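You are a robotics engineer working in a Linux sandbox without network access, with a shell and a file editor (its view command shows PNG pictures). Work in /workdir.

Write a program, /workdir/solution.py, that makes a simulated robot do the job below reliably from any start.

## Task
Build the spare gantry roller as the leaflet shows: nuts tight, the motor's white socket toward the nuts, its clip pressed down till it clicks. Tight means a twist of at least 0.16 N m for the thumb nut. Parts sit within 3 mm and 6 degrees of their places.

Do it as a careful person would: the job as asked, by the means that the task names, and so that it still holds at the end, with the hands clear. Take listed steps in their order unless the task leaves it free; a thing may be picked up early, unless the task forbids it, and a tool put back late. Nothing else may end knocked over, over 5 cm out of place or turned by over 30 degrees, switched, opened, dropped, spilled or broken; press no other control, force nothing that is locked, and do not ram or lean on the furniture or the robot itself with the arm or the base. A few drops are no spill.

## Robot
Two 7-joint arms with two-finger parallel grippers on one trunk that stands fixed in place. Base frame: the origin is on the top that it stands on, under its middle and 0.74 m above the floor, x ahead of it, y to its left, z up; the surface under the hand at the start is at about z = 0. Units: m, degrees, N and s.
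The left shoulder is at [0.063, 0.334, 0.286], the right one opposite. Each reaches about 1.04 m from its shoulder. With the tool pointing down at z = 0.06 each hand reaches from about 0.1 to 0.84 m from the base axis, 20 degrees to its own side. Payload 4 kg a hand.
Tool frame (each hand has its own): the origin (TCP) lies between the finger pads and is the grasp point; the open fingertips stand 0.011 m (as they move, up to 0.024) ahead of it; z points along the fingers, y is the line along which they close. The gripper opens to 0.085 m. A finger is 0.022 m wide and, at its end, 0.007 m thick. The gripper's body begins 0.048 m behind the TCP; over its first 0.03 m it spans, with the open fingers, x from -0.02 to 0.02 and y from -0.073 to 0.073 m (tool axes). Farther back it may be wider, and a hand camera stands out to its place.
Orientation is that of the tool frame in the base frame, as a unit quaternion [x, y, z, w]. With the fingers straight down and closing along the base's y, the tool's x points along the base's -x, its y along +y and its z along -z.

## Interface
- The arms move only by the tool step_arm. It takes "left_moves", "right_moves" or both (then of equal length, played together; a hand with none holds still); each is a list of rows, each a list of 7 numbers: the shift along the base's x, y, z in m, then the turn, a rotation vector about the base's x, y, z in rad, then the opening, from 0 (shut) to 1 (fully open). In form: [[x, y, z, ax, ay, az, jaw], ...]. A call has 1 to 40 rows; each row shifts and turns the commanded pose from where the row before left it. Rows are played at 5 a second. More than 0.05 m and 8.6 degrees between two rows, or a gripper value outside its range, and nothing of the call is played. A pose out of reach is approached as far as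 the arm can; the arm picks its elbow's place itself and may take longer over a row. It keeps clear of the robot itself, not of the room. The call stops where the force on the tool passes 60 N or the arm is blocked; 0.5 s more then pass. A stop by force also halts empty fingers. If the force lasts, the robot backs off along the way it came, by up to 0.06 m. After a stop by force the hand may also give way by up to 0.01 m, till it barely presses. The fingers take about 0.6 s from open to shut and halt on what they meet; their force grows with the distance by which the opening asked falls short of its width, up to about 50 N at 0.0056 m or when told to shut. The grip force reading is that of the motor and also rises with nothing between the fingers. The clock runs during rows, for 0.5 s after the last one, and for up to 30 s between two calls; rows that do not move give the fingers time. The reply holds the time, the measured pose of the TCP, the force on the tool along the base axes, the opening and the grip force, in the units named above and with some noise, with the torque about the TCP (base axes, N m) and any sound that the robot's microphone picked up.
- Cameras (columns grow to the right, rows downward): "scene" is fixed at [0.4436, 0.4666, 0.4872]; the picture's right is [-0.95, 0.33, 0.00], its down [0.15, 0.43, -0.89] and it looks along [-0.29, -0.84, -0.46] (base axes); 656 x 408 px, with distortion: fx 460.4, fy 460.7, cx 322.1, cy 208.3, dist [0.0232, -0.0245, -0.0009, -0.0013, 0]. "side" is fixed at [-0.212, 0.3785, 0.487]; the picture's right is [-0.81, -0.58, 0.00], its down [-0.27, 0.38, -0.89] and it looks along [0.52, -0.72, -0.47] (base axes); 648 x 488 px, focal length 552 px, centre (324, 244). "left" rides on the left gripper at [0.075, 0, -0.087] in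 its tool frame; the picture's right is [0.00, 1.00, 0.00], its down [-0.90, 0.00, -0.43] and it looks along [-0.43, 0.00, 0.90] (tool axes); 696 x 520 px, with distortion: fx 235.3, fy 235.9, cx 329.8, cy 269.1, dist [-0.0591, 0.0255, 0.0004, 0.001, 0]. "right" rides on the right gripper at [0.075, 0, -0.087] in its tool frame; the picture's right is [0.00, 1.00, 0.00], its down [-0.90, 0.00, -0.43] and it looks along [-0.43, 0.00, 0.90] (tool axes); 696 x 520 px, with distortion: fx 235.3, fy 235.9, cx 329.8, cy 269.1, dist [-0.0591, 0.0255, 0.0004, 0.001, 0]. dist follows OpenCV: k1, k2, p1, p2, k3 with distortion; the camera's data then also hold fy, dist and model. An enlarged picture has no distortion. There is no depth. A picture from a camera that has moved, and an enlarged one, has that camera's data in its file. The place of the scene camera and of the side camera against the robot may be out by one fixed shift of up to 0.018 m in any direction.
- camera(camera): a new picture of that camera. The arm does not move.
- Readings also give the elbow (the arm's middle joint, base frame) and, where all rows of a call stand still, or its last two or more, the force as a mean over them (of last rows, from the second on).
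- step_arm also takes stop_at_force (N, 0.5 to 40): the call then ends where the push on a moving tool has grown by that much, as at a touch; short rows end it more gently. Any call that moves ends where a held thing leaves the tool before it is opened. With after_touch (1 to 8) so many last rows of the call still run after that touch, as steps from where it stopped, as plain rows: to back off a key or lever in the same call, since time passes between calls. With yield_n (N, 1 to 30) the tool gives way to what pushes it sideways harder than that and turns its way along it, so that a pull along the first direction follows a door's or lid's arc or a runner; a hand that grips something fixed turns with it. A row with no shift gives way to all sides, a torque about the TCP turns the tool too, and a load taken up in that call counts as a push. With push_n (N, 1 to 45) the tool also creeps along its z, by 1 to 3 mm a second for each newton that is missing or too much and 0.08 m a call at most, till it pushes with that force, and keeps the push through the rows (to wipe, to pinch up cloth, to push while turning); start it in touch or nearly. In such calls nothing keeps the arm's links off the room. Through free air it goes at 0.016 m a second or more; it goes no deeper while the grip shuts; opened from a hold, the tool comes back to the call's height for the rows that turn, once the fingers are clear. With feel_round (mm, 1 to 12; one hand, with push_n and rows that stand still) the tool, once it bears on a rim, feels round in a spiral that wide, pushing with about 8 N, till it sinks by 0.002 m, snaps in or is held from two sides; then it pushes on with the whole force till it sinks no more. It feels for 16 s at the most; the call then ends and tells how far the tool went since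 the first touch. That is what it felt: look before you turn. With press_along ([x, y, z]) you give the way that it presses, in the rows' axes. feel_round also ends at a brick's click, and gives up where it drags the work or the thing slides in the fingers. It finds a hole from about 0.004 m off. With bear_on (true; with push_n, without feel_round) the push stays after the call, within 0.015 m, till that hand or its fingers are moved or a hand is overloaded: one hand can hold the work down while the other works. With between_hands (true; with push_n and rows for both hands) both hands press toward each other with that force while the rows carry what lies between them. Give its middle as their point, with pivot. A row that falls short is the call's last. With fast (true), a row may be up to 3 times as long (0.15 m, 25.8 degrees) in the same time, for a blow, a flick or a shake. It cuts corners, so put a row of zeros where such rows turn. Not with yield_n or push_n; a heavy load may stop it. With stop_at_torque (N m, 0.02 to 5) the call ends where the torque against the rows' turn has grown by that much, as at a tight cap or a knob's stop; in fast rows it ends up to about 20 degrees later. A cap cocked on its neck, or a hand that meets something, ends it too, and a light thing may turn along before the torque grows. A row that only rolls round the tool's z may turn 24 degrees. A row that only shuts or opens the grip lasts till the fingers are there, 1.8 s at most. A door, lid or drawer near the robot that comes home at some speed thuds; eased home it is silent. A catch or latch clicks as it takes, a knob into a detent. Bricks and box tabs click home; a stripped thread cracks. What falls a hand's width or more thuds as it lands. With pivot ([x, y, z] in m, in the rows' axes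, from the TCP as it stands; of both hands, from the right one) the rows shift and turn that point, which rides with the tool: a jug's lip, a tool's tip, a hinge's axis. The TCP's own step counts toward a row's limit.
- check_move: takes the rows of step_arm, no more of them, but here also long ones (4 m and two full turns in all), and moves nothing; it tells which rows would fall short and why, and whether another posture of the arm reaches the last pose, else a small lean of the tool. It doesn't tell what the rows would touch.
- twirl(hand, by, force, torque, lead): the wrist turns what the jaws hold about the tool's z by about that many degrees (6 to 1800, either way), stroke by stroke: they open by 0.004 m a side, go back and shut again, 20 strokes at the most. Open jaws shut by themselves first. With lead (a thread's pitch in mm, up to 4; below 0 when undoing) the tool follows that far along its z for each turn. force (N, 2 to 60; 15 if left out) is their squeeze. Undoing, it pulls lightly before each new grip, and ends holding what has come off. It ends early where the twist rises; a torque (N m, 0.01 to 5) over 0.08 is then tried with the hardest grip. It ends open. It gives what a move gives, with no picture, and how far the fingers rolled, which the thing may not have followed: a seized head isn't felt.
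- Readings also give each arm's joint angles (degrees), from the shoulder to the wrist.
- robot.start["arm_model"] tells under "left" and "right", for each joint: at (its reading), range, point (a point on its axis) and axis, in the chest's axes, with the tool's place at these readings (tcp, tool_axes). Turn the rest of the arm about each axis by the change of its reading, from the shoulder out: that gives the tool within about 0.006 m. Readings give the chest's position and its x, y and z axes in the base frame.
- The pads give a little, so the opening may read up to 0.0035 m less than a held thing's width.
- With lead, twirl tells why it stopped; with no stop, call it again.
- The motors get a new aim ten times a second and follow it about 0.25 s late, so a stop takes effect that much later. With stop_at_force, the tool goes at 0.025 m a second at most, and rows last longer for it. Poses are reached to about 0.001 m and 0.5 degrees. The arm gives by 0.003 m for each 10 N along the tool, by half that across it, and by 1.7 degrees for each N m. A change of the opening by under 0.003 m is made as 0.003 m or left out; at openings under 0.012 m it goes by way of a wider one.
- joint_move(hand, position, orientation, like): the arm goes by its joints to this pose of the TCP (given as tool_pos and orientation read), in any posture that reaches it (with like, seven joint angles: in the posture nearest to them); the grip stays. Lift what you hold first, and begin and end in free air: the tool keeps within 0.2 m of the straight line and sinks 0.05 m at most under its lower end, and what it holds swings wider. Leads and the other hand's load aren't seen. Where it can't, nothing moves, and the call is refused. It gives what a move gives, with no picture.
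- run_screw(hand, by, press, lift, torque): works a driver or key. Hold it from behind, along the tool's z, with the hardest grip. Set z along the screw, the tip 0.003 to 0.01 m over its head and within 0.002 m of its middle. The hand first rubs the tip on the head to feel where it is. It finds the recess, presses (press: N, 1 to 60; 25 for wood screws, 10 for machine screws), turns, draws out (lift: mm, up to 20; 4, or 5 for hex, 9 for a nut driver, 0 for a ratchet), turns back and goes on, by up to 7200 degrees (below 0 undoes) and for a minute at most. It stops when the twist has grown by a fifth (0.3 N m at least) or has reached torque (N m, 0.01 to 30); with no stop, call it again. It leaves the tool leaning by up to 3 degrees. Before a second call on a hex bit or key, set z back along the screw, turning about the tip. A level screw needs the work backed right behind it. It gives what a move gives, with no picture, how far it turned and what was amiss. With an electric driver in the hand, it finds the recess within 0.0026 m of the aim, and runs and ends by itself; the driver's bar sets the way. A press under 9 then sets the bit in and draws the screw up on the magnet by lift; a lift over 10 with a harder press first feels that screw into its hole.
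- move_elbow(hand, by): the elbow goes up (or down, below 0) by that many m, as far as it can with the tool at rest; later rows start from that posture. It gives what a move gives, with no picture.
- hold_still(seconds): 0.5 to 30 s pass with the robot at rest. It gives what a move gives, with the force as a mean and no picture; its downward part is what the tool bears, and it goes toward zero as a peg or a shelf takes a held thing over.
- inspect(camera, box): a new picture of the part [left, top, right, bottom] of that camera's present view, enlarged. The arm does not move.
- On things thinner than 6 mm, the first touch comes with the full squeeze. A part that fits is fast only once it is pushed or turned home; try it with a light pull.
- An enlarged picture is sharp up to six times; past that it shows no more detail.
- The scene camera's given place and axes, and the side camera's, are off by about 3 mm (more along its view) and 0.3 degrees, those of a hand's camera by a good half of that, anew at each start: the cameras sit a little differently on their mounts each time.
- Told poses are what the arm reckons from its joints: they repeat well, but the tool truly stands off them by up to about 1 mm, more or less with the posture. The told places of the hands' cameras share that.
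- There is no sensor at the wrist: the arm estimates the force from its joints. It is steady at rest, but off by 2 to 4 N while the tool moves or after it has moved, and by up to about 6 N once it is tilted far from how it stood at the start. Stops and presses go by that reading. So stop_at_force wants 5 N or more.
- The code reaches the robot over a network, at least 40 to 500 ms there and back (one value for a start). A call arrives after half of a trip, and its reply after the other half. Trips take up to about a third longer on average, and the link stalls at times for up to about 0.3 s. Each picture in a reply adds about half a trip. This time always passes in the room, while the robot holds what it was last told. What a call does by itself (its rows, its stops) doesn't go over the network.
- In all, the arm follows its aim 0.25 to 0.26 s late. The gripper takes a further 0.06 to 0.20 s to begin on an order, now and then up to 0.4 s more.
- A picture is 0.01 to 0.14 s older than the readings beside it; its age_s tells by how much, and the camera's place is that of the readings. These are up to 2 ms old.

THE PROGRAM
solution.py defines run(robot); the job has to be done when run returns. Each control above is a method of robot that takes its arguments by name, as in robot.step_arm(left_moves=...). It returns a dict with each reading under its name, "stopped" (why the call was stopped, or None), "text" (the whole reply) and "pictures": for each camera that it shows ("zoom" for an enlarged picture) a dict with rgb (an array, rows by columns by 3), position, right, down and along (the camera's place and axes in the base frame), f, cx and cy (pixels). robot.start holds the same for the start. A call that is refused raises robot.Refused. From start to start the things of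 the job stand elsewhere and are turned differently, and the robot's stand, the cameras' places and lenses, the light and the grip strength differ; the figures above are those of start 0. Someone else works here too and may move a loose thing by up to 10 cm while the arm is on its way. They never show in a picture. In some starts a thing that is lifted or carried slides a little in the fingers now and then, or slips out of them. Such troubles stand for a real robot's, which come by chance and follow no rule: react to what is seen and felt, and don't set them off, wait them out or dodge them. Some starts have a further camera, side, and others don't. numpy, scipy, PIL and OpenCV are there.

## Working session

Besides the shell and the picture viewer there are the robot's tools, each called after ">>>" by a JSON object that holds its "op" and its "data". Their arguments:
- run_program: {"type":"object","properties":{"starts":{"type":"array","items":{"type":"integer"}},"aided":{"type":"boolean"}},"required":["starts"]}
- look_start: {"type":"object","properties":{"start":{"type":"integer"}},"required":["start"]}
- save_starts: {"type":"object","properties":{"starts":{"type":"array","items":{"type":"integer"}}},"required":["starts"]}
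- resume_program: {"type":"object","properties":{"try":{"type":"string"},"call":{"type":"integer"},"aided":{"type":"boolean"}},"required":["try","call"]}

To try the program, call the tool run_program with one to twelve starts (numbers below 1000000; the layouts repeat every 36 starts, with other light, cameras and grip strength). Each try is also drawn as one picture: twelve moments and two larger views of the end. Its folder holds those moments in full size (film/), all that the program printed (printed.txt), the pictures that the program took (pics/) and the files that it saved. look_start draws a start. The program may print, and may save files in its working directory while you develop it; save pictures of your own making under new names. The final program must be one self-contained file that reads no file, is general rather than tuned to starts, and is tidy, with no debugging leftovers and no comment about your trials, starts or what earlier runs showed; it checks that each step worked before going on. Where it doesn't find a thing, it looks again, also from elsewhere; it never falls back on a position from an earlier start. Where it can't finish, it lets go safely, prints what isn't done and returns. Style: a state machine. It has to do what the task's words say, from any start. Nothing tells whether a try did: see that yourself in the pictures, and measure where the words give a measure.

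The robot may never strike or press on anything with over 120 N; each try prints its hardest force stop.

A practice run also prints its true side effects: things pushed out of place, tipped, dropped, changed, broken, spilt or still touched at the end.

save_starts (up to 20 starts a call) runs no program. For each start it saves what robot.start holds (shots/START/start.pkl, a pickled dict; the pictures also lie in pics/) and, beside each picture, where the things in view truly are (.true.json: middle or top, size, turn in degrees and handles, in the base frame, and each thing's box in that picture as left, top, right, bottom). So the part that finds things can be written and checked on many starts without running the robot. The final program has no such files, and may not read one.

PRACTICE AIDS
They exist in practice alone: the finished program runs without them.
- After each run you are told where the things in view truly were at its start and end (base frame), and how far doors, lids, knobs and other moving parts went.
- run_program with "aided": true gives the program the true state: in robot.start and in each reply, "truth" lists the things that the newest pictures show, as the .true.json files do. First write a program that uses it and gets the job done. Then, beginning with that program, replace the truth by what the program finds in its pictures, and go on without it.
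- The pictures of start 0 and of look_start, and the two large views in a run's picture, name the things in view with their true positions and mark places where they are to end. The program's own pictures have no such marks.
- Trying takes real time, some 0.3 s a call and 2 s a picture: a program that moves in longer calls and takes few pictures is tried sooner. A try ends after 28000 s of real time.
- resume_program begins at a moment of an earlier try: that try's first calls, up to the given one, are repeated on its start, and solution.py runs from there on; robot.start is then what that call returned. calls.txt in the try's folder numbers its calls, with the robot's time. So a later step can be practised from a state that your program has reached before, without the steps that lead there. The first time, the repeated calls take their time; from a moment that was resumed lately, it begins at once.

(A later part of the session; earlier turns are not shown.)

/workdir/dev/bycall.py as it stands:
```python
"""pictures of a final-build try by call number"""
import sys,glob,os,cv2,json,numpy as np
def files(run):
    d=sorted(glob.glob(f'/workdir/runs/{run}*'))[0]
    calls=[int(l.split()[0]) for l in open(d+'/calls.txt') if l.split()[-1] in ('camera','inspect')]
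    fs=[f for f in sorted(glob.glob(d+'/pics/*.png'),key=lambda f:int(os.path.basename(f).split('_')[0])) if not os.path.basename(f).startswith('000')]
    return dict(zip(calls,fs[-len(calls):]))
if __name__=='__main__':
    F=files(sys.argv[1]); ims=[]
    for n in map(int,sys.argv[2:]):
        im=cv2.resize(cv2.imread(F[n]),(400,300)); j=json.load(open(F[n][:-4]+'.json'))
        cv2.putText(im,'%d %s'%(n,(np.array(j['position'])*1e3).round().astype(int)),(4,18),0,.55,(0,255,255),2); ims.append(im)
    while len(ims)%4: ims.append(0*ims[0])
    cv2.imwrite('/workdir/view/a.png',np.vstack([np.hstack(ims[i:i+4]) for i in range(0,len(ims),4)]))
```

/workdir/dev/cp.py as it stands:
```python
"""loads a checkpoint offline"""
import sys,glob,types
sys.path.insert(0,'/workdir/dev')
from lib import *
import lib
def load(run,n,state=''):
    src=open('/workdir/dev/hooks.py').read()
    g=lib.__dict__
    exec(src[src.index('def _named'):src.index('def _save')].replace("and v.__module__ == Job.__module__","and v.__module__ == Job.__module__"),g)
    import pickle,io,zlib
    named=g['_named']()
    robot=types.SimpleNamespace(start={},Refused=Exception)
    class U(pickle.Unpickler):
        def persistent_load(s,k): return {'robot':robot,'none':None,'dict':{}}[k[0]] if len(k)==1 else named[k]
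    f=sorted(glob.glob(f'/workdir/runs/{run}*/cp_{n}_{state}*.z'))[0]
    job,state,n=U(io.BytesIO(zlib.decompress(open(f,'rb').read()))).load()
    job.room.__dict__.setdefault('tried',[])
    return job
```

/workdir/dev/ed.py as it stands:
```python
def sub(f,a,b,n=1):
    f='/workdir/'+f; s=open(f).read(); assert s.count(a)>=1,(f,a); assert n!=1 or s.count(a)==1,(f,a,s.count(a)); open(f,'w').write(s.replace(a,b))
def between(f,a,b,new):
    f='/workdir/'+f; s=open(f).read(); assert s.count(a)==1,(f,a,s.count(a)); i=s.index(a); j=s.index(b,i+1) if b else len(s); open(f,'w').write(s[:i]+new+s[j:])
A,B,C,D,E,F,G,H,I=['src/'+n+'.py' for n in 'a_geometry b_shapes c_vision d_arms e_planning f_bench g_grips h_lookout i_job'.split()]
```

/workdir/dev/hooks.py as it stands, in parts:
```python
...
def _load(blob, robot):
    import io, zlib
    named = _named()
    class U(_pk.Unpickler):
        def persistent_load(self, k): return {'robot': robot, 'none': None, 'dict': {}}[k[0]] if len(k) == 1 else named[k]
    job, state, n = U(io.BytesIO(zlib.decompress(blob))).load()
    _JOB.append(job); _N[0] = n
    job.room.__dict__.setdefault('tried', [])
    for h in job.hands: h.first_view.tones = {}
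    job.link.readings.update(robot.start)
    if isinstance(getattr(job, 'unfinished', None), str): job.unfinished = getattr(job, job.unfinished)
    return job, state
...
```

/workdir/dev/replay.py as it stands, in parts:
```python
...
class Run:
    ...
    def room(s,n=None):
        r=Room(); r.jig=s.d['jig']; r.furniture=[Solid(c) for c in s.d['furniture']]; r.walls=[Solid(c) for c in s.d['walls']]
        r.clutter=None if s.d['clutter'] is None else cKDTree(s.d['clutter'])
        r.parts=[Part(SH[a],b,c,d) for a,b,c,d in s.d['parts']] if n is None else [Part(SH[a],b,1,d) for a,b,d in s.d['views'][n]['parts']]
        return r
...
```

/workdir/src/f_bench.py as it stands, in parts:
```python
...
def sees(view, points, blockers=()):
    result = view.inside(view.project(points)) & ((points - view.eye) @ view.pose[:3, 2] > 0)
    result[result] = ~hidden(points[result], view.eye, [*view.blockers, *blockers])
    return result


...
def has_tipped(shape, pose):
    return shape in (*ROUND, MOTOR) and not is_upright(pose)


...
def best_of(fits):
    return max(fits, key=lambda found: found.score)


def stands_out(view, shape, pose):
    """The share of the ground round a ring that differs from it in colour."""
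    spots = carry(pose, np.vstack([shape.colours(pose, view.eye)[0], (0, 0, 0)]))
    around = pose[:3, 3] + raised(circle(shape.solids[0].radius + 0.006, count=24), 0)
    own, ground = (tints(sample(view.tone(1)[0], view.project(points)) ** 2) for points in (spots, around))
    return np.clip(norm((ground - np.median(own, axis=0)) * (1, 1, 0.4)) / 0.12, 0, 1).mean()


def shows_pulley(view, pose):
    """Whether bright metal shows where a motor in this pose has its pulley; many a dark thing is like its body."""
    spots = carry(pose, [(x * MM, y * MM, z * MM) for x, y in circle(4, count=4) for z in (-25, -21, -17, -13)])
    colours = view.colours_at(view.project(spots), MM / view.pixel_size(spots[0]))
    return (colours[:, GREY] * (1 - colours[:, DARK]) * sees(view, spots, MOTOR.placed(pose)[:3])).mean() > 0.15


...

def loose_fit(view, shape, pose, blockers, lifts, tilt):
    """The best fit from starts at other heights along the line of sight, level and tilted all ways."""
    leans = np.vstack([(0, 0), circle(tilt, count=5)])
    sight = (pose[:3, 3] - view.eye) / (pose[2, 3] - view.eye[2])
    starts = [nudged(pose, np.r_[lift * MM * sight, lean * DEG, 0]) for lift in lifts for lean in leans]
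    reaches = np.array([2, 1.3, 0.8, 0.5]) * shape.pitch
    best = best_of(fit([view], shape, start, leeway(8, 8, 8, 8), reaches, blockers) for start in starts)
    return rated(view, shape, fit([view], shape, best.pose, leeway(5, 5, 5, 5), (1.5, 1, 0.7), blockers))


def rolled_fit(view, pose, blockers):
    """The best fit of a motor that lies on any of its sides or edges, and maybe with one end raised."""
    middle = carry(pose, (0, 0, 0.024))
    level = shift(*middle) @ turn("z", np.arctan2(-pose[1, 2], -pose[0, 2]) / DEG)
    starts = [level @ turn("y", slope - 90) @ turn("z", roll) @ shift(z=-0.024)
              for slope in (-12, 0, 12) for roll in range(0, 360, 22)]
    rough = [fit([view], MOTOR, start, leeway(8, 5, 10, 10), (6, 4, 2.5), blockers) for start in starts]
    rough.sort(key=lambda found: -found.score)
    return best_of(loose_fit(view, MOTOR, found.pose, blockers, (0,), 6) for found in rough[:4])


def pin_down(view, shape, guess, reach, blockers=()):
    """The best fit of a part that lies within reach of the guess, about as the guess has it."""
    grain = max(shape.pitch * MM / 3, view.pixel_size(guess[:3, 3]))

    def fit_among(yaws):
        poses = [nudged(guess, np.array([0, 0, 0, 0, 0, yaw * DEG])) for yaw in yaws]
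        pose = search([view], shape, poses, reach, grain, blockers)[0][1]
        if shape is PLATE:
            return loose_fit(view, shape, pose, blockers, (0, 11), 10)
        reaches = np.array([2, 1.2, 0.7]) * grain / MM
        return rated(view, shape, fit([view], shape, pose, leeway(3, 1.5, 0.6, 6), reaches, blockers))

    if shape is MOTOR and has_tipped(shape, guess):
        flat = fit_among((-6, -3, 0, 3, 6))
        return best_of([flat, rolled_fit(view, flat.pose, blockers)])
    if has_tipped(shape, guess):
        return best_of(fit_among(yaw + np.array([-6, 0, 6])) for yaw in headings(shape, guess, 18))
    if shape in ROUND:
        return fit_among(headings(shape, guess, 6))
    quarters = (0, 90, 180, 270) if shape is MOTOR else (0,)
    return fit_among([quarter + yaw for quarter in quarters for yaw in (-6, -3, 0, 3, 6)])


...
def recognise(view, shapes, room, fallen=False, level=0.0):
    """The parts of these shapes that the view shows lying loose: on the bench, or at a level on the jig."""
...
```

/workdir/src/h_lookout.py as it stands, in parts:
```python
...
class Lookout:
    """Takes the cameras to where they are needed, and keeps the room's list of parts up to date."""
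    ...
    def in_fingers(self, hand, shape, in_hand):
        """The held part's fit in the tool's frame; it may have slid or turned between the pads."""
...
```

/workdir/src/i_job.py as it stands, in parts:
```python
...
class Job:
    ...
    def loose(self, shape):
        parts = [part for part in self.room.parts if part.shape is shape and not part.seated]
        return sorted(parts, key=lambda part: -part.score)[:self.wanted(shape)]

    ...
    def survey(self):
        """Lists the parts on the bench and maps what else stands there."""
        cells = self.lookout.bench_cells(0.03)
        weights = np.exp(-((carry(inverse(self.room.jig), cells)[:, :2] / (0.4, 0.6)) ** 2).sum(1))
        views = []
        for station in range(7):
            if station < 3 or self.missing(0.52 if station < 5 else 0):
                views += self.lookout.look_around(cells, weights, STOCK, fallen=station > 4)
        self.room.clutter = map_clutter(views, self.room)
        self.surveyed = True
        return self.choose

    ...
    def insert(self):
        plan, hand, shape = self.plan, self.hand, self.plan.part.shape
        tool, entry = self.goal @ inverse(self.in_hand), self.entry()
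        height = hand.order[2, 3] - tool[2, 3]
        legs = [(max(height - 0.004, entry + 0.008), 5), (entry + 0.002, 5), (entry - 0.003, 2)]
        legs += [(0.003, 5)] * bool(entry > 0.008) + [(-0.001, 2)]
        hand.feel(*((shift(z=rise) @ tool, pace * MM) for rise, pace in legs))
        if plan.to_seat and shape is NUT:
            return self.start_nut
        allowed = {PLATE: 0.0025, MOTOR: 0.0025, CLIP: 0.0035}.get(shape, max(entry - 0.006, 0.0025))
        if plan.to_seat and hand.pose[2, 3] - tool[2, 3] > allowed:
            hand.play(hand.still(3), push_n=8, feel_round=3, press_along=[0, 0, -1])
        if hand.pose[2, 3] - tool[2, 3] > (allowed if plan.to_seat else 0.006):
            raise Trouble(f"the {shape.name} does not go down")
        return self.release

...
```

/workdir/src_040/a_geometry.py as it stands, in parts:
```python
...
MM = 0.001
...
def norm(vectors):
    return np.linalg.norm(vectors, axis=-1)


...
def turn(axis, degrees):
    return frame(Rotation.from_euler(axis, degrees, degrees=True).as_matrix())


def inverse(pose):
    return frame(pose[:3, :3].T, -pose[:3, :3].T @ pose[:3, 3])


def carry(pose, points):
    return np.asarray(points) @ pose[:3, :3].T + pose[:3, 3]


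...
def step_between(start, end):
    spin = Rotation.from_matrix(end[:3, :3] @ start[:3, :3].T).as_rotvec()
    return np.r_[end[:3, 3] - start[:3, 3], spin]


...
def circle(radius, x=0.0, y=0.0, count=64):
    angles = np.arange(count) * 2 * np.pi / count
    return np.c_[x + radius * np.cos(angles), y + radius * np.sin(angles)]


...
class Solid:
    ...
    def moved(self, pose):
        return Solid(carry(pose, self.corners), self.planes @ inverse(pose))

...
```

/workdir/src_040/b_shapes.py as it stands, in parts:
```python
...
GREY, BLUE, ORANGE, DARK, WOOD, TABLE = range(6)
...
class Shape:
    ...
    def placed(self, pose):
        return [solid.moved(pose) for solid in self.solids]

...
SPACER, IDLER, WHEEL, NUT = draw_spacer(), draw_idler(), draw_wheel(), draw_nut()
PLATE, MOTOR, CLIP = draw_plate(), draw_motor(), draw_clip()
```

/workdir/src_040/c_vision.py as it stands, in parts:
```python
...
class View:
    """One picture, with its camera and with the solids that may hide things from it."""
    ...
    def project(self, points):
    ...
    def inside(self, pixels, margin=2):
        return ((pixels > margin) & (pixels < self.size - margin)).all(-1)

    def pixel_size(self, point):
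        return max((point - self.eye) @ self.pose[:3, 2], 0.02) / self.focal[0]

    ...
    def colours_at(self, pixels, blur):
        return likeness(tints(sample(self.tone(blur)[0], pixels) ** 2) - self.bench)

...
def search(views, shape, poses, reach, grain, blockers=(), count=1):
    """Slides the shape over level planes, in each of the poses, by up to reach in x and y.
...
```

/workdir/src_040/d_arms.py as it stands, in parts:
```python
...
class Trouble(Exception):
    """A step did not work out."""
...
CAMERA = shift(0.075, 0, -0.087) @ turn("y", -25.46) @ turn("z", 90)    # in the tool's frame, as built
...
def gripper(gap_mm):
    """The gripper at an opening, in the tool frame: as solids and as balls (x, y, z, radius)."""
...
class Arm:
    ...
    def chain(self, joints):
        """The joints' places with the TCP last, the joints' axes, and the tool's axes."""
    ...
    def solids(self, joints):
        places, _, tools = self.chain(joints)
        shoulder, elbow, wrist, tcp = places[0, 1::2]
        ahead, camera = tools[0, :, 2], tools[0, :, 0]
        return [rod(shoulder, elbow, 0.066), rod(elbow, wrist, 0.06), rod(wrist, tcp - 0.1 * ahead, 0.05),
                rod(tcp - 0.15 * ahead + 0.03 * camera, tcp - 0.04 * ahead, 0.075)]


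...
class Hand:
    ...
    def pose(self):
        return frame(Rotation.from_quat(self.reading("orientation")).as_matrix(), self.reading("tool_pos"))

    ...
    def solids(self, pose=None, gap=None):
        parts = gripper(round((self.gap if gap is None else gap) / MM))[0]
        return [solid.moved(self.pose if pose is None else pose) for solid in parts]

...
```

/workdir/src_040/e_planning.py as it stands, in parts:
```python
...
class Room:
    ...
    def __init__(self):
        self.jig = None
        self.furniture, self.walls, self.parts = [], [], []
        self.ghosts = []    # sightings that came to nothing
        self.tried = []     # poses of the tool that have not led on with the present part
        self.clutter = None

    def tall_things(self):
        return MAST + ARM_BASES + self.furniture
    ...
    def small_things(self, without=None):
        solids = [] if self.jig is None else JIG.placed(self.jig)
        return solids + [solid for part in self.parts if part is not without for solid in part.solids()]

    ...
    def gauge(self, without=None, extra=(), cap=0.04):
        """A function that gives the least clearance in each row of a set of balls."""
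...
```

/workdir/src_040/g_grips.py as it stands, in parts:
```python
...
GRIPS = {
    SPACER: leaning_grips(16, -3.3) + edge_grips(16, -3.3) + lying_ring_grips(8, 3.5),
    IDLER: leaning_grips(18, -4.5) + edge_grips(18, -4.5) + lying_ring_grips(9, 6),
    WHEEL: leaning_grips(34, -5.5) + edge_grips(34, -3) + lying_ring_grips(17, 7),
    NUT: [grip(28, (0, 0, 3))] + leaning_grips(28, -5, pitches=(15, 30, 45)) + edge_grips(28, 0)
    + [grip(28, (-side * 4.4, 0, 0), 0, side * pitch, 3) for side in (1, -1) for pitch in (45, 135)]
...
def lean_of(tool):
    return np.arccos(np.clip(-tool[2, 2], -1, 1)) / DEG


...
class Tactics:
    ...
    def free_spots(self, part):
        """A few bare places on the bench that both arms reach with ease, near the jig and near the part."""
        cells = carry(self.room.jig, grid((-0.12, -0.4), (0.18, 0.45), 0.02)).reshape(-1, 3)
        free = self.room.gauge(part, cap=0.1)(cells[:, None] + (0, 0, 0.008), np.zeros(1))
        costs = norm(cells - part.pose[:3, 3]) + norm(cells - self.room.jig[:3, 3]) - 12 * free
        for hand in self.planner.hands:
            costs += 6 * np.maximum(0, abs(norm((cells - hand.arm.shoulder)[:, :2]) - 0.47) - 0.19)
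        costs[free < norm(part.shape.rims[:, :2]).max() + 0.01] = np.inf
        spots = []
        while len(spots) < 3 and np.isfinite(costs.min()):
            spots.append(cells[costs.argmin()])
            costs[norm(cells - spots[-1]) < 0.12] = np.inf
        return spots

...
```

```bash
cd /workdir && sed -n '/^class View/,/def match/p' src/c_vision.py | head -75; sed -n '/    def picture/,/^$/p' src/d_arms.py; cat > /tmp/t5.py <<'X'
import sys,time,re,types,json; sys.path.insert(0,'/workdir/dev')
from replay import *
from bycall import files
r=Run('045_start2136'); F=files('044_start2136')
m=r.d['views'][299]; print(m['hand'])
U=[1e3,1e3,1e3,57.3,57.3,57.3]
def view(n):
    p=json.load(open(F[n][:-4]+'.json')); p['rgb']=cv2.imread(F[n])[...,::-1].copy(); return View(p,m['bench'],[])
v=view(341); tool=v.pose@inverse(CAMERA); print(tool.round(3), lean_of(tool))
hand=types.SimpleNamespace(pose=tool,camera=m['camera'],solids=lambda pose:[s.moved(pose) for s in gripper(28)[0]])
for g in GRIPS[NUT][1:7]:
    if abs(abs(g.pitch)-lean_of(tool))<3 and (tool@inverse(g.pose))[2,2]>.99: break
print(g.pitch); ih=inverse(g.pose)
for n in (341,345,349,377,381):
    lo=types.SimpleNamespace(close_look=lambda *a:view(n))
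    f=Lookout.in_fingers(lo,hand,NUT,ih); print(n,(step_between(inverse(g.pose),f.pose)*U).round(1),round(f.support,2),round(f.colour,2))
    if f.support>.35: ih=f.pose
X
python /tmp/t5.py
```

```text
class View:
    """One picture, with its camera and with the solids that may hide things from it."""

    def __init__(self, picture, bench=None, blockers=()):
        self.rgb = picture["rgb"]
        axes = np.array([picture[name] for name in ("right", "down", "along")]).T
        self.pose = frame(Rotation.from_matrix(axes).as_matrix(), picture["position"])
        self.focal = np.array([picture["f"], picture.get("fy", picture["f"])])
        self.centre = np.array([picture["cx"], picture["cy"]])
        self.lens = np.array(picture.get("dist", np.zeros(5)), float)
        self.size = np.array(self.rgb.shape[1::-1])
        self.bench = bench_tint(self.rgb) if bench is None else bench
        self.blockers = list(blockers)
        self.tones = {}

    @property
    def eye(self):
        return self.pose[:3, 3]

    def project(self, points):
        local = (points - self.eye) @ self.pose[:3, :3]
        flat = local[..., :2] / np.maximum(local[..., 2:], 1e-4)
        if self.lens.any():
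            k1, k2, p1, p2, k3 = self.lens
            square = np.minimum((flat ** 2).sum(-1, keepdims=True), 4)
            radial = 1 + square * (k1 + square * (k2 + square * k3))
            skew = 2 * np.clip(flat @ (p2, p1), -0.1, 0.1)[..., None]
            flat = flat * (radial + skew) + square * (p2, p1)
        return flat * self.focal + self.centre

    def inside(self, pixels, margin=2):
        return ((pixels > margin) & (pixels < self.size - margin)).all(-1)

    def pixel_size(self, point):
        return max((point - self.eye) @ self.pose[:3, 2], 0.02) / self.focal[0]

    def tone(self, blur):
        """The picture's square root, blurred by about so many pixels, and its slope noise."""
        level = int(np.clip(round(2 * np.log2(blur)), -1, 8))
        if level not in self.tones:
            image = cv2.GaussianBlur(np.sqrt(self.rgb.astype(np.float32)), (0, 0), 2 ** (level / 2))
            noise = np.median(norm(image[::4, 2::4] - image[::4, :-2:4])) / 2
            self.tones[level] = image, noise + 0.02 / 2 ** (level / 2)
        return self.tones[level]

    def colours_at(self, pixels, blur):
        return likeness(tints(sample(self.tone(blur)[0], pixels) ** 2) - self.bench)

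    def match(self, points, tangents, reach):
    def picture(self, window=None, blockers=()):
        if window is None:
            picture = self.link.call("camera", camera=self.name)["pictures"][self.name]
        else:
            corners = [int(round(value)) for value in window]
            picture = self.link.call("inspect", camera=self.name, box=corners)["pictures"]["zoom"]
        view = View(picture, self.first_view.bench, [*self.solids(), *blockers])
        view.pose = nudged(view.pose, self.offset) @ inverse(CAMERA) @ self.camera
        return view
left
[[-0.837  0.499  0.224  0.32 ]
 [ 0.481  0.866 -0.134 -0.169]
 [-0.261 -0.004 -0.965  0.105]
 [ 0.     0.     0.     1.   ]] 15.1273952596393
-15
341 [-0.9  0.   1.  -0.  -1.   0. ] 0.73 0.86
345 [-1.1 -0.   1.1 -0.1 -1.1  0. ] 0.73 0.81
349 [-1.1  0.   1.2 -0.1 -1.2  0. ] 0.74 0.81
377 [-1.1 -0.   1.  -0.1 -1.2  0. ] 0.75 0.94
381 [-1.1  0.   0.9 -0.1 -1.4  0. ] 0.75 0.92
```

```bash
cd /workdir && cat > /tmp/t6.py <<'X'
import sys,json; sys.path.insert(0,'/workdir/dev')
from replay import *
from bycall import files
F=files('044_start2136')
def view(n):
    p=json.load(open(F[n][:-4]+'.json')); p['rgb']=cv2.imread(F[n])[...,::-1].copy(); return View(p)
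spots=[(view(n).pose@inverse(CAMERA))[:3,3] for n in range(341,382,4)]
print([(s[:2]*1e3).round().tolist() for s in spots])
ims=[]
for n in sorted(F):
    if 486<n<527 or n<30:
        v=view(n); P=np.array([[.32,-.18,0],[.403,-.274,.02]])
        if v.lens.any(): continue
        if v.inside(v.project(P),10).any():
            im=v.rgb[...,::-1].copy()
            for s in spots: cv2.circle(im,tuple(v.project(np.array([[s[0],s[1],0]]))[0].astype(int)),8,(0,255,0),2)
            im=cv2.resize(im,(440,330)); cv2.putText(im,str(n),(4,18),0,.6,(0,255,255),2); ims.append(im)
ims=ims[:8]
while len(ims)%4: ims.append(0*ims[0])
cv2.imwrite('/workdir/view/a.png',np.vstack([np.hstack(ims[i:i+4]) for i in range(0,len(ims),4)]))
X
python /tmp/t6.py
```

```text
[[320.0, -169.0], [319.0, -169.0], [319.0, -170.0], [319.0, -169.0], [320.0, -170.0], [320.0, -170.0], [320.0, -170.0], [320.0, -170.0], [320.0, -169.0], [320.0, -170.0], [400.0, 211.0]]
```

View /workdir/view/a.png

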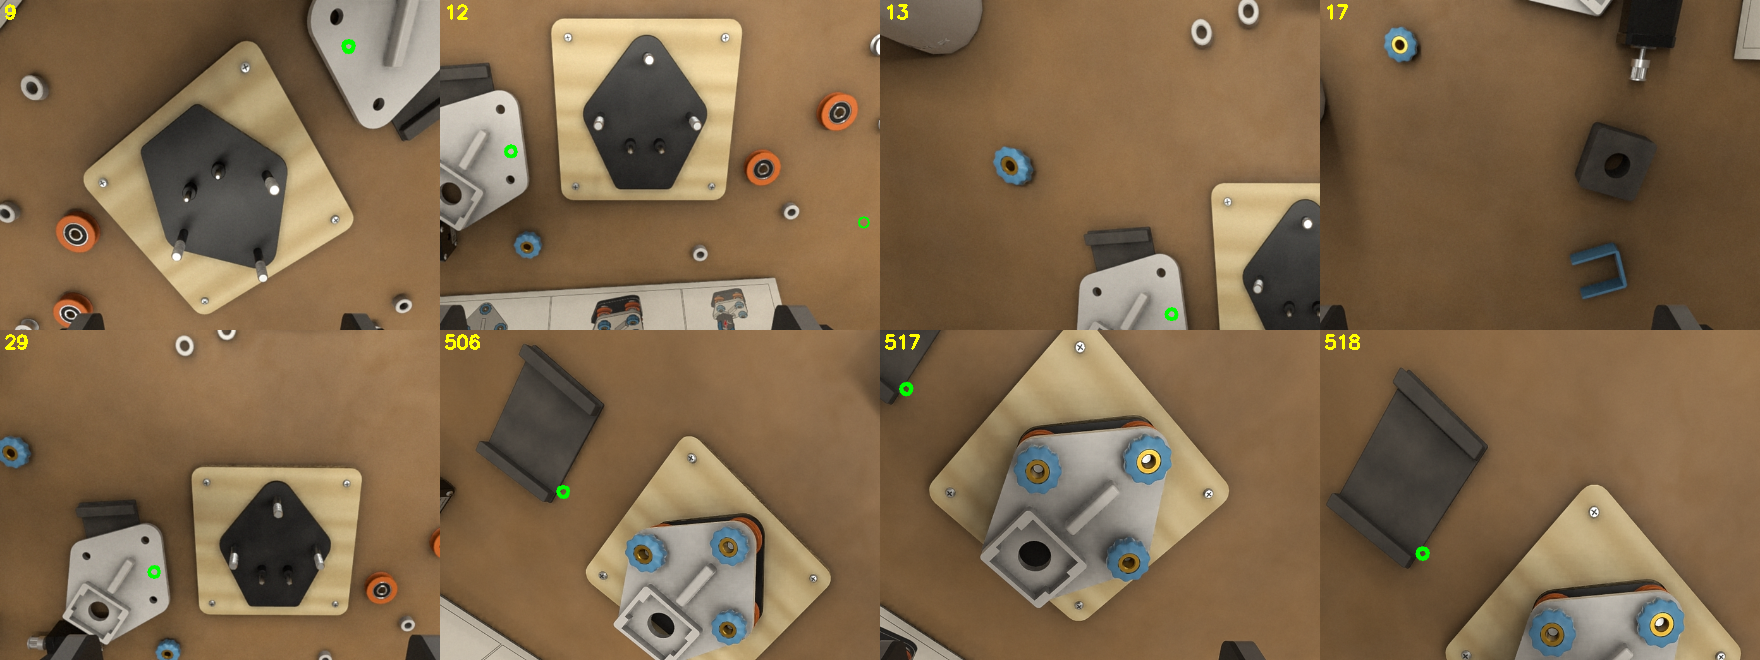

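```bash
cd /workdir && python - <<'X'
import sys; sys.path.insert(0,'dev')
from ed import *
sub(E,'''        self.clutter = None

    def tall''','''        self.unsure = []    # solids over ground that may not be bare, where nothing is to be put down
        self.clutter = None

    def tall''')
sub(G,"free = self.room.gauge(part, cap=0.1)(","free = self.room.gauge(part, self.room.unsure, 0.1)(")
sub(I,'''        self.surveyed = True
''','''        self.room.unsure = [solid for part in self.loose(PLATE) for solid in part.solids()]
        self.surveyed = True
''')
sub(I,'''            raise Trouble(f"the {shape.name} does not go down")''','''            self.room.unsure += shape.placed(self.goal)
            raise Trouble(f"the {shape.name} does not go down")''')
X
sed -i "s/job.room.__dict__.setdefault('tried', \[\])/job.room.__dict__.setdefault('tried', []); job.room.__dict__.setdefault('unsure', [])/" dev/hooks.py; sed -i "s/job.room.__dict__.setdefault('tried',\[\])/job.room.__dict__.setdefault('tried',[]); job.room.__dict__.setdefault('unsure',[])/" dev/cp.py
python - <<'X'
import glob,re,numpy as np
for f in sorted(glob.glob('/workdir/runs/03[4-7]_start*/log.txt')+glob.glob('/workdir/runs/04[135]_start*/log.txt')):
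    L=open(f).read().split('\n'); cur=None; out=[]
    for l in L:
        if l.startswith('plan nut'): plan=l
        if l=='== start_nut': cur=[]; out.append((plan,cur))
        if l.startswith('turned') and cur is not None: cur.append((float(l.split()[1]),l))
    for plan,c in out:
        d=np.diff([a for a,_ in c]); d=d[d!=48]
        if len(d) and np.median(d)<170: print(f[14:26],plan.split('] ')[1][:6],re.search(r'\[[^\]]*\]',c[0][1]).group(0)[:16],re.findall(r'\[[^\]]*\]',plan)[-1],d.astype(int)[[0,len(d)//2,-1]],len(d))
X
```

```text
034_start144 left p [230.1, -329.6,  [ 75.  62.   0.  37.  -0.  82. -45.] [250 110 110] 12
034_start159 left p [229.6, -30.5, 9 [ 65.  25.  -0. 111.   0.  44. -50.] [250 110 110] 12
034_start160 left p [230.2, -329.2,  [ 75.  62.   0.  37.  -0.  82. -46.] [250 110 110] 12
034_start162 left p [230.4, 169.7, 1 [  3.  13. -46. 137.  16.  35. -47.] [250 105 105] 12
034_start174 right  [230.3, 170.8, 1 [ 71.  39.  -0.  84.   0.  57. -56.] [250 110  96] 13
034_start179 left p [228.9, -328.7,  [ 75.  62.   0.  37.  -0.  82. -60.] [235 110 110] 13
035_start151 left p [230.8, -29.1, 9 [ 65.  25.  -0. 111.   0.  44. -50.] [250  90  90] 17
035_start154 right  [229.6, -130.7,  [ 16.  15. -40. 133.  17.  36. -53.] [250  90  90] 16
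035_start156 left p [230.2, -29.2, 9 [ 65.  25.  -0. 111.   0.  44. -50.] [250  90  90] 17
035_start164 right  [179.5, -28.8, 9 [ 68.  18.  -0. 124.   0.  38. -53.] [250  90  90] 16
035_start170 right  [230.4, -29.3, 9 [ 60.  20.  -0. 120.   0.  40. -45.] [250  90  90] 16
035_start171 left p [230.7, -78.6, 9 [ 67.  30.  -0. 102.   0.  48. -52.] [250  90  90] 16
035_start173 left p [230.9, -29.2, 9 [ 65.  25.  -0. 111.   0.  44. -49.] [250  90  90] 16
036_start147 left p [229.2, -29.4, 9 [ 65.  25.  -0. 111.   0.  44. -50.] [250  90  96] 18
036_start148 left p [230.1, -30.5, 9 [ 65.  25.  -0. 111.   0.  44. -50.] [250  90  90] 17
036_start149 right  [229.1, -29.8, 9 [ 60.  20.  -0. 120.   0.  40. -45.] [250  90  90] 16
036_start150 right  [230.5, -27.8, 9 [ 60.  20.  -0. 120.  -0.  40. -46.] [250  90  90] 16
036_start152 right  [179.2, -29.8, 9 [ 68.  18.  -0. 124.   0.  38. -53.] [250  90  90] 16
036_start163 left p [179.7, -278.6,  [ 79.  51.  -0.  60.  -0.  69. -49.] [175  90  90] 19
036_start172 left p [230.5, -229.5,  [ 73.  46.  -0.  70.   0.  64. -58.] [250  90  90] 16
037_start189 right  [229.6, -28.5, 9 [ 61.  20.  -0. 120.   0.  40. -46.] [250  90  90] 16
037_start191 right  [228.4, -29.9, 9 [ 60.  20.  -0. 120.   0.  40. -45.] [250  90  90] 16
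037_start193 left p [230.2, -30.7, 9 [ 65.  25.  -0. 111.   0.  44. -49.] [250  95  95] 16
037_start201 right  [229.9, -30.6, 9 [ 60.  20.  -0. 120.   0.  40. -45.] [250  90  90] 16
037_start202 right  [229.9, -28.7, 9 [ 60.  20.  -0. 120.   0.  40. -45.] [250  90  90] 16
037_start204 left p [180.3, 120.7, 9 [ 22.  14. -44. 136.  16.  35. -49.] [250  90  90] 15
037_start205 left p [229.2, -229.8,  [ 73.  46.  -0.  70.   0.  64. -58.] [250  90  90] 15
037_start214 right  [229.8, -29.7, 9 [ 60.  20.  -0. 120.   0.  40. -45.] [250  90  90] 16
041_start301 left p [229.4, -28.9, 9 [ 65.  25.  -0. 111.  -0.  44. -50.] [250  90  96] 18
041_start312 left p [179.5, 120.6, 9 [ 23.  14. -44. 136.  16.  35. -49.] [250  90  96] 16
043_start361 right  [179.6, -30.4, 9 [ 68.  18.  -0. 124.   0.  38. -53.] [250  90  90] 16
043_start366 right  [230.7, -29.7, 1 [ 60.  20.  -0. 120.   0.  40. -45.] [250  90  90] 17
043_start371 right  [230.9, -29.3, 1 [ 60.  20.  -0. 120.  -0.  40. -45.] [250  90  96] 18
043_start376 left p [228.7, -329.6,  [ 76.  62.   0.  36.  -0.  82. -46.] [250  90  90] 15
043_start381 right  [229.4, -28.9, 9 [ 60.  20.  -0. 120.   0.  40. -45.] [250  90  90] 16
043_start386 right  [230.0, -28.7, 9 [ 60.  20.  -0. 120.   0.  40. -45.] [250  90  96] 17
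043_start391 left p [229.2, -329.2,  [ 76.  62.   0.  37.  -0.  82. -45.] [250  90  90] 16
043_start395 left p [230.3, -329.1,  [ 76.  62.   0.  37.  -0.  82. -60.] [235  90  90] 16
045_start213 left p [229.4, -29.0, 9 [ 65.  25.  -0. 111.   0.  44. -49.] [250  90  90] 17
045_start217 left p [229.6, 171.2, 9 [  3.  13. -46. 137.  16.  35. -47.] [250  90  90] 17
```

```bash
cd /workdir && grep -n "def likeness" -A16 src/c_vision.py; cat > dev/motors.py <<'X'
"""close-ups of the motor at locate, from the dev runs"""
from replay import *
import re
def cases(pattern):
    for d in sorted(glob.glob('/workdir/runs/'+pattern)):
        if not os.path.exists(d+'/dump.pkl'): continue
        L=open(d+'/log.txt').read().split('\n'); ns=[int(L[i-1].split()[0][1:]) for i,l in enumerate(L) if l.startswith('locate motor') and 'sup0.' in l and float(re.search(r'sup([\d.]+)',l).group(1))>.55]
        if ns:
            r=Run(os.path.basename(d))
            for n in ns[:2]:
                room=r.room(n); v=r.view(n); fs=[f for f in r.d['fits'] if n in f[0] and f[1]=='motor']
                f=max(fs,key=lambda f:f[4]*(.4+.6*f[5])); part=min((p for p in room.parts if p.shape is MOTOR),key=lambda p:norm((p.pose-f[3])[:3,3]))
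                yield os.path.basename(d),n,v,f[3],room.small_things(part)
X
cat > /tmp/t7.py <<'X'
import sys; sys.path.insert(0,'/workdir/dev')
from motors import *
S=np.array([(-25,y,z) for y in (-7,-2.5,2.5,7) for z in (37,44)]+[(-25,y,40.5) for y in (-7,7)])*MM
def sock(view,pose):
    out=[]
    for q in (0,90,180,270):
        spots=carry(pose@turn('z',q),S); seen=sees(view,spots,MOTOR.placed(pose)[:3])
        c=view.colours_at(view.project(spots),0.5*MM/view.pixel_size(spots[0]))
        out.append('%.2f/%d'%((c[:,GREY]*(1-c[:,DARK])*seen).mean(),seen.sum()))
    return out
import itertools
for name,n,v,pose,b in itertools.chain(cases('035_start1[57]*'),cases('03[89]_*'),cases('04[35]_*')):
    print(name,n,'up %.1f'%pose[2,2],'sockdir z %.1f'%-pose[2,0],sock(v,pose))
X
python /tmp/t7.py
```

```text
26:def likeness(tint):
27-    """How well each tint, taken relative to the bench's, matches each of the named colours."""
28-    def over(value, limit, width):
29-        return np.clip(0.5 + (value - limit) / width, 0, 1)
30-
31-    warm, green, level = np.moveaxis(tint, -1, 0)
32-    neutral = over(warm, -0.88, 0.15) * over(-warm, 0.28, 0.15)
33-    return np.stack([
34-        neutral * over(level, -0.45, 0.4),
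35-        over(-warm, 0.82, 0.2) * over(level, -1.1, 0.4),
36-        over(warm, 0.25, 0.2),
37-        np.maximum(over(-level, 0.8, 0.4), neutral * over(-level, -0.1, 0.4)),
38-        over(warm, -0.4, 0.15) * over(-warm, 0.05, 0.1) * over(level, 0.1, 0.3),
39-        over(-abs(warm), -0.21, 0.1) * over(-abs(green), -0.17, 0.1) * over(level, -1.3, 0.4),
40-    ], -1).astype(np.float32)
41-
42-
035_start151 391 up -0.0 sockdir z 1.0 ['0.47/10', '0.00/7', '0.00/0', '0.00/10']
035_start151 401 up -0.0 sockdir z 1.0 ['0.34/10', '0.00/10', '0.00/0', '0.00/10']
035_start154 375 up 1.0 sockdir z 0.0 ['0.71/10', '0.00/10', '0.00/4', '0.00/10']
035_start156 389 up -0.0 sockdir z 1.0 ['0.59/10', '0.00/10', '0.00/0', '0.00/10']
035_start170 378 up -0.0 sockdir z 1.0 ['1.00/10', '0.00/10', '0.00/0', '0.00/10']
035_start170 388 up 0.0 sockdir z 1.0 ['0.60/10', '0.00/10', '0.00/0', '0.00/10']
035_start171 422 up 1.0 sockdir z 0.0 ['0.66/10', '0.00/10', '0.00/4', '0.00/10']
035_start173 404 up 1.0 sockdir z 0.0 ['0.40/4', '0.00/10', '0.00/10', '0.00/10']
038_start191 438 up -0.0 sockdir z -0.3 ['0.07/4', '0.00/0', '0.00/10', '0.00/10']
038_start191 441 up -0.0 sockdir z -0.3 ['0.08/4', '0.00/0', '0.10/10', '0.00/10']
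039_start214 433 up 0.2 sockdir z -1.0 ['0.00/0', '0.00/10', '0.00/10', '0.00/10']
043_start361 386 up 1.0 sockdir z 0.0 ['0.44/10', '0.00/10', '0.00/0', '0.00/10']
043_start366 384 up 1.0 sockdir z -0.0 ['0.40/4', '0.00/10', '0.00/10', '0.00/10']
043_start366 395 up 1.0 sockdir z -0.0 ['0.00/0', '0.00/10', '0.00/10', '0.00/10']
043_start371 424 up 1.0 sockdir z 0.0 ['0.49/10', '0.00/10', '0.00/4', '0.00/10']
043_start376 400 up 1.0 sockdir z 0.0 ['0.57/10', '0.00/10', '0.00/4', '0.00/10']
043_start381 385 up 1.0 sockdir z -0.0 ['0.87/10', '0.00/10', '0.00/4', '0.00/10']
043_start386 406 up -0.0 sockdir z -1.0 ['0.00/0', '0.00/8', '1.00/10', '0.00/10']
043_start386 417 up 0.0 sockdir z 1.0 ['0.68/10', '0.00/10', '0.00/0', '0.00/10']
043_start391 412 up 1.0 sockdir z -0.0 ['0.40/4', '0.00/10', '0.00/10', '0.00/10']
043_start395 447 up 1.0 sockdir z -0.0 ['0.40/4', '0.00/10', '0.00/10', '0.00/10']
045_start2136 391 up 0.0 sockdir z 1.0 ['0.73/10', '0.00/10', '0.00/0', '0.00/10']
045_start2136 393 up 0.0 sockdir z 1.0 ['0.69/10', '0.00/10', '0.00/0', '0.00/10']
045_start2178 431 up 1.0 sockdir z -0.0 ['0.40/4', '0.00/10', '0.00/10', '0.00/10']
```

```bash
cd /workdir && python - <<'X'
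import sys; sys.path.insert(0,'dev')
from ed import *
between(F,"def shows_pulley(view, pose):","def loose_fit(",'''def brightness(view, pose, spots):
    """The share of these spots (mm) on a motor in this pose that show as white or bright metal."""
    spots = carry(pose, np.array(spots) * MM)
    colours = view.colours_at(view.project(spots), 0.7 * MM / view.pixel_size(spots[0]))
    return (colours[:, GREY] * (1 - colours[:, DARK]) * sees(view, spots, MOTOR.placed(pose)[:3])).mean()


def shows_pulley(view, pose):
    """Many a dark thing is like the motor's body, so its pulley has to show too."""
    return brightness(view, pose, [(x, y, z) for x, y in circle(4, count=4) for z in (-25, -21, -17, -13)]) > 0.15


def socket_light(view, pose):
    return brightness(view, pose, [(-25, y, z) for y in (-7, -2.5, 2.5, 7) for z in (37, 44)])


def rated(view, shape, found):
    """A part on its side shows few edges, which other things mimic; so its socket or its surroundings count too."""
    if shape is MOTOR and has_tipped(shape, found.pose):
        found.bonus = 0.5 * min(socket_light(view, found.pose), 0.3) - 0.08
    elif has_tipped(shape, found.pose):
        found.bonus = (1.2 * stands_out(view, shape, found.pose) - 1) * found.colour
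    return found


''')
sub(F,'''    return best_of(loose_fit(view, MOTOR, found.pose, blockers, (0,), 6) for found in rough[:4])
''','''    best = best_of(loose_fit(view, MOTOR, found.pose, blockers, (0,), 6) for found in rough[:4])
    lit = max((best.pose @ turn("z", roll) for roll in (0, 90, 180, 270)), key=lambda pose: socket_light(view, pose))
    if socket_light(view, lit) > socket_light(view, best.pose) + 0.2:
        return loose_fit(view, MOTOR, lit, blockers, (0,), 3)
    return best
''')
sub(F,'''        flat = fit_among((-6, -3, 0, 3, 6))
        return best_of([flat, rolled_fit(view, flat.pose, blockers)])
''','''        flat = fit_among((-6, -3, 0, 3, 6))
        return max([flat, rolled_fit(view, flat.pose, blockers)],
                   key=lambda found: found.score + 0.5 * socket_light(view, found.pose))
''')
X
cat > /tmp/t8.py <<'X'
import sys,json,time; sys.path.insert(0,'/workdir/dev')
from motors import *
from bycall import files
import itertools
def d(p): return '%s axis z%.2f sock z%.2f'%((p[:3,3]*1e3).round().astype(int),p[2,2],-p[2,0])
for name,n,v,pose,b in itertools.chain(cases('035_start1[57]*'),cases('03[89]_*'),cases('043_start386'),cases('045_start2136')):
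    if pose[2,2]<.8:
        print(name,n,' | '.join('%s %.2f'%(d(f.pose),f.score) for f in [pin_down(v,MOTOR,pose@turn('z',q),.008,b) for q in (0,180)]),flush=True)
r=Run('045_start2136'); F=files('044_start2136'); m=r.d['views'][393]
def view(n):
    p=json.load(open(F[n][:-4]+'.json')); p['rgb']=cv2.imread(F[n])[...,::-1].copy(); return View(p,m['bench'],[])
room=r.room(); room.parts=[]
for n in sorted(F):
    if (11<n<32 or 486<n<532) and 'zoom' in F[n]:
        out=['%s %.2f'%(d(x.pose),x.score) for x in recognise(view(n),[MOTOR],room,n>400)]
        if out: print(n,out,flush=True)
r=Run('043_start395')
for n in sorted(r.files):
    if 10<n<27 and r.d['views'][n]['zoom']:
        room=r.room(n); room.parts=[p for p in room.parts if p.shape is not MOTOR]
        print('395',n,['%s %.2f'%(d(x.pose),x.score) for x in recognise(r.view(n),[MOTOR],room)],flush=True)
X
python /tmp/t8.py
```

```text
035_start151 391 [ 280 -366   21] axis z-0.00 sock z1.00 0.89 | [ 280 -366   21] axis z0.00 sock z1.00 0.89
035_start151 401 [302 170  21] axis z-0.00 sock z1.00 0.86 | [302 170  21] axis z-0.00 sock z1.00 0.86
035_start156 389 [ 402 -283   21] axis z-0.00 sock z1.00 0.89 | [ 402 -283   21] axis z-0.00 sock z1.00 0.89
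035_start170 378 [ 192 -375   22] axis z-0.02 sock z1.00 0.80 | [ 192 -375   22] axis z-0.03 sock z1.00 0.80
035_start170 388 [ 381 -170   21] axis z0.00 sock z1.00 0.82 | [ 381 -170   21] axis z0.00 sock z1.00 0.82
038_start191 438 [ 395 -124   27] axis z-0.00 sock z-0.29 0.73 | [ 395 -124   27] axis z-0.00 sock z-0.29 0.72
038_start191 441 [ 395 -124   28] axis z-0.01 sock z-0.31 0.73 | [ 395 -124   28] axis z-0.01 sock z-0.95 0.69
039_start214 433 [ 22 -86  21] axis z0.15 sock z-0.99 0.73 | [ 22 -87  21] axis z0.15 sock z-0.99 0.72
043_start386 406 [ 192 -375   22] axis z-0.03 sock z1.00 0.85 | [ 192 -375   22] axis z-0.03 sock z1.00 0.85
043_start386 417 [ 382 -171   20] axis z0.00 sock z1.00 0.85 | [ 382 -171   20] axis z0.00 sock z1.00 0.85
045_start2136 391 [ 402 -283   21] axis z0.00 sock z1.00 0.90 | [ 402 -283   21] axis z0.00 sock z1.00 0.90
045_start2136 393 [ 402 -283   21] axis z0.00 sock z1.00 0.87 | [ 402 -283   21] axis z0.00 sock z1.00 0.87
523 ['[ 401 -284   24] axis z-0.00 sock z1.00 0.80']
526 ['[ 402 -284   24] axis z-0.02 sock z1.00 0.76']
529 ['[ 402 -283   24] axis z-0.01 sock z1.00 0.83']
531 ['[ 402 -281   23] axis z-0.01 sock z1.00 0.83']
395 12 []
395 13 []
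395 14 []
395 17 []
395 18 []
395 19 []
395 23 []
395 24 []
395 25 []
395 26 []
```

```bash
cd /workdir && awk 'length>120 {print FILENAME": "FNR}' src/*.py; cat build.sh; ls; ls runs | tail -15; python -m pyflakes --version 2>/dev/null
```

```text
#!/bin/bash
cd /workdir
if [ "$1" = final ]; then cat src/[a-z]_*.py > solution.py; else cat src/[a-z]_*.py dev/hooks.py $1 > solution.py; fi
python -m py_compile solution.py && wc -l solution.py
__pycache__
build.sh
dev
final_044.py
pics
resume.sh
runs
shots
solution.py
src
src_031
src_036
src_037
src_040
src_ctx10
src_ctx6
src_ctx8
src_ctx9
start0
view
043_start376
043_start381
043_start386
043_start391
043_start395
044_start2016
044_start2055
044_start2095
044_start2136
044_start2178
044_start2219
044_start2260
044_start2301
045_start2136
045_start2178
```

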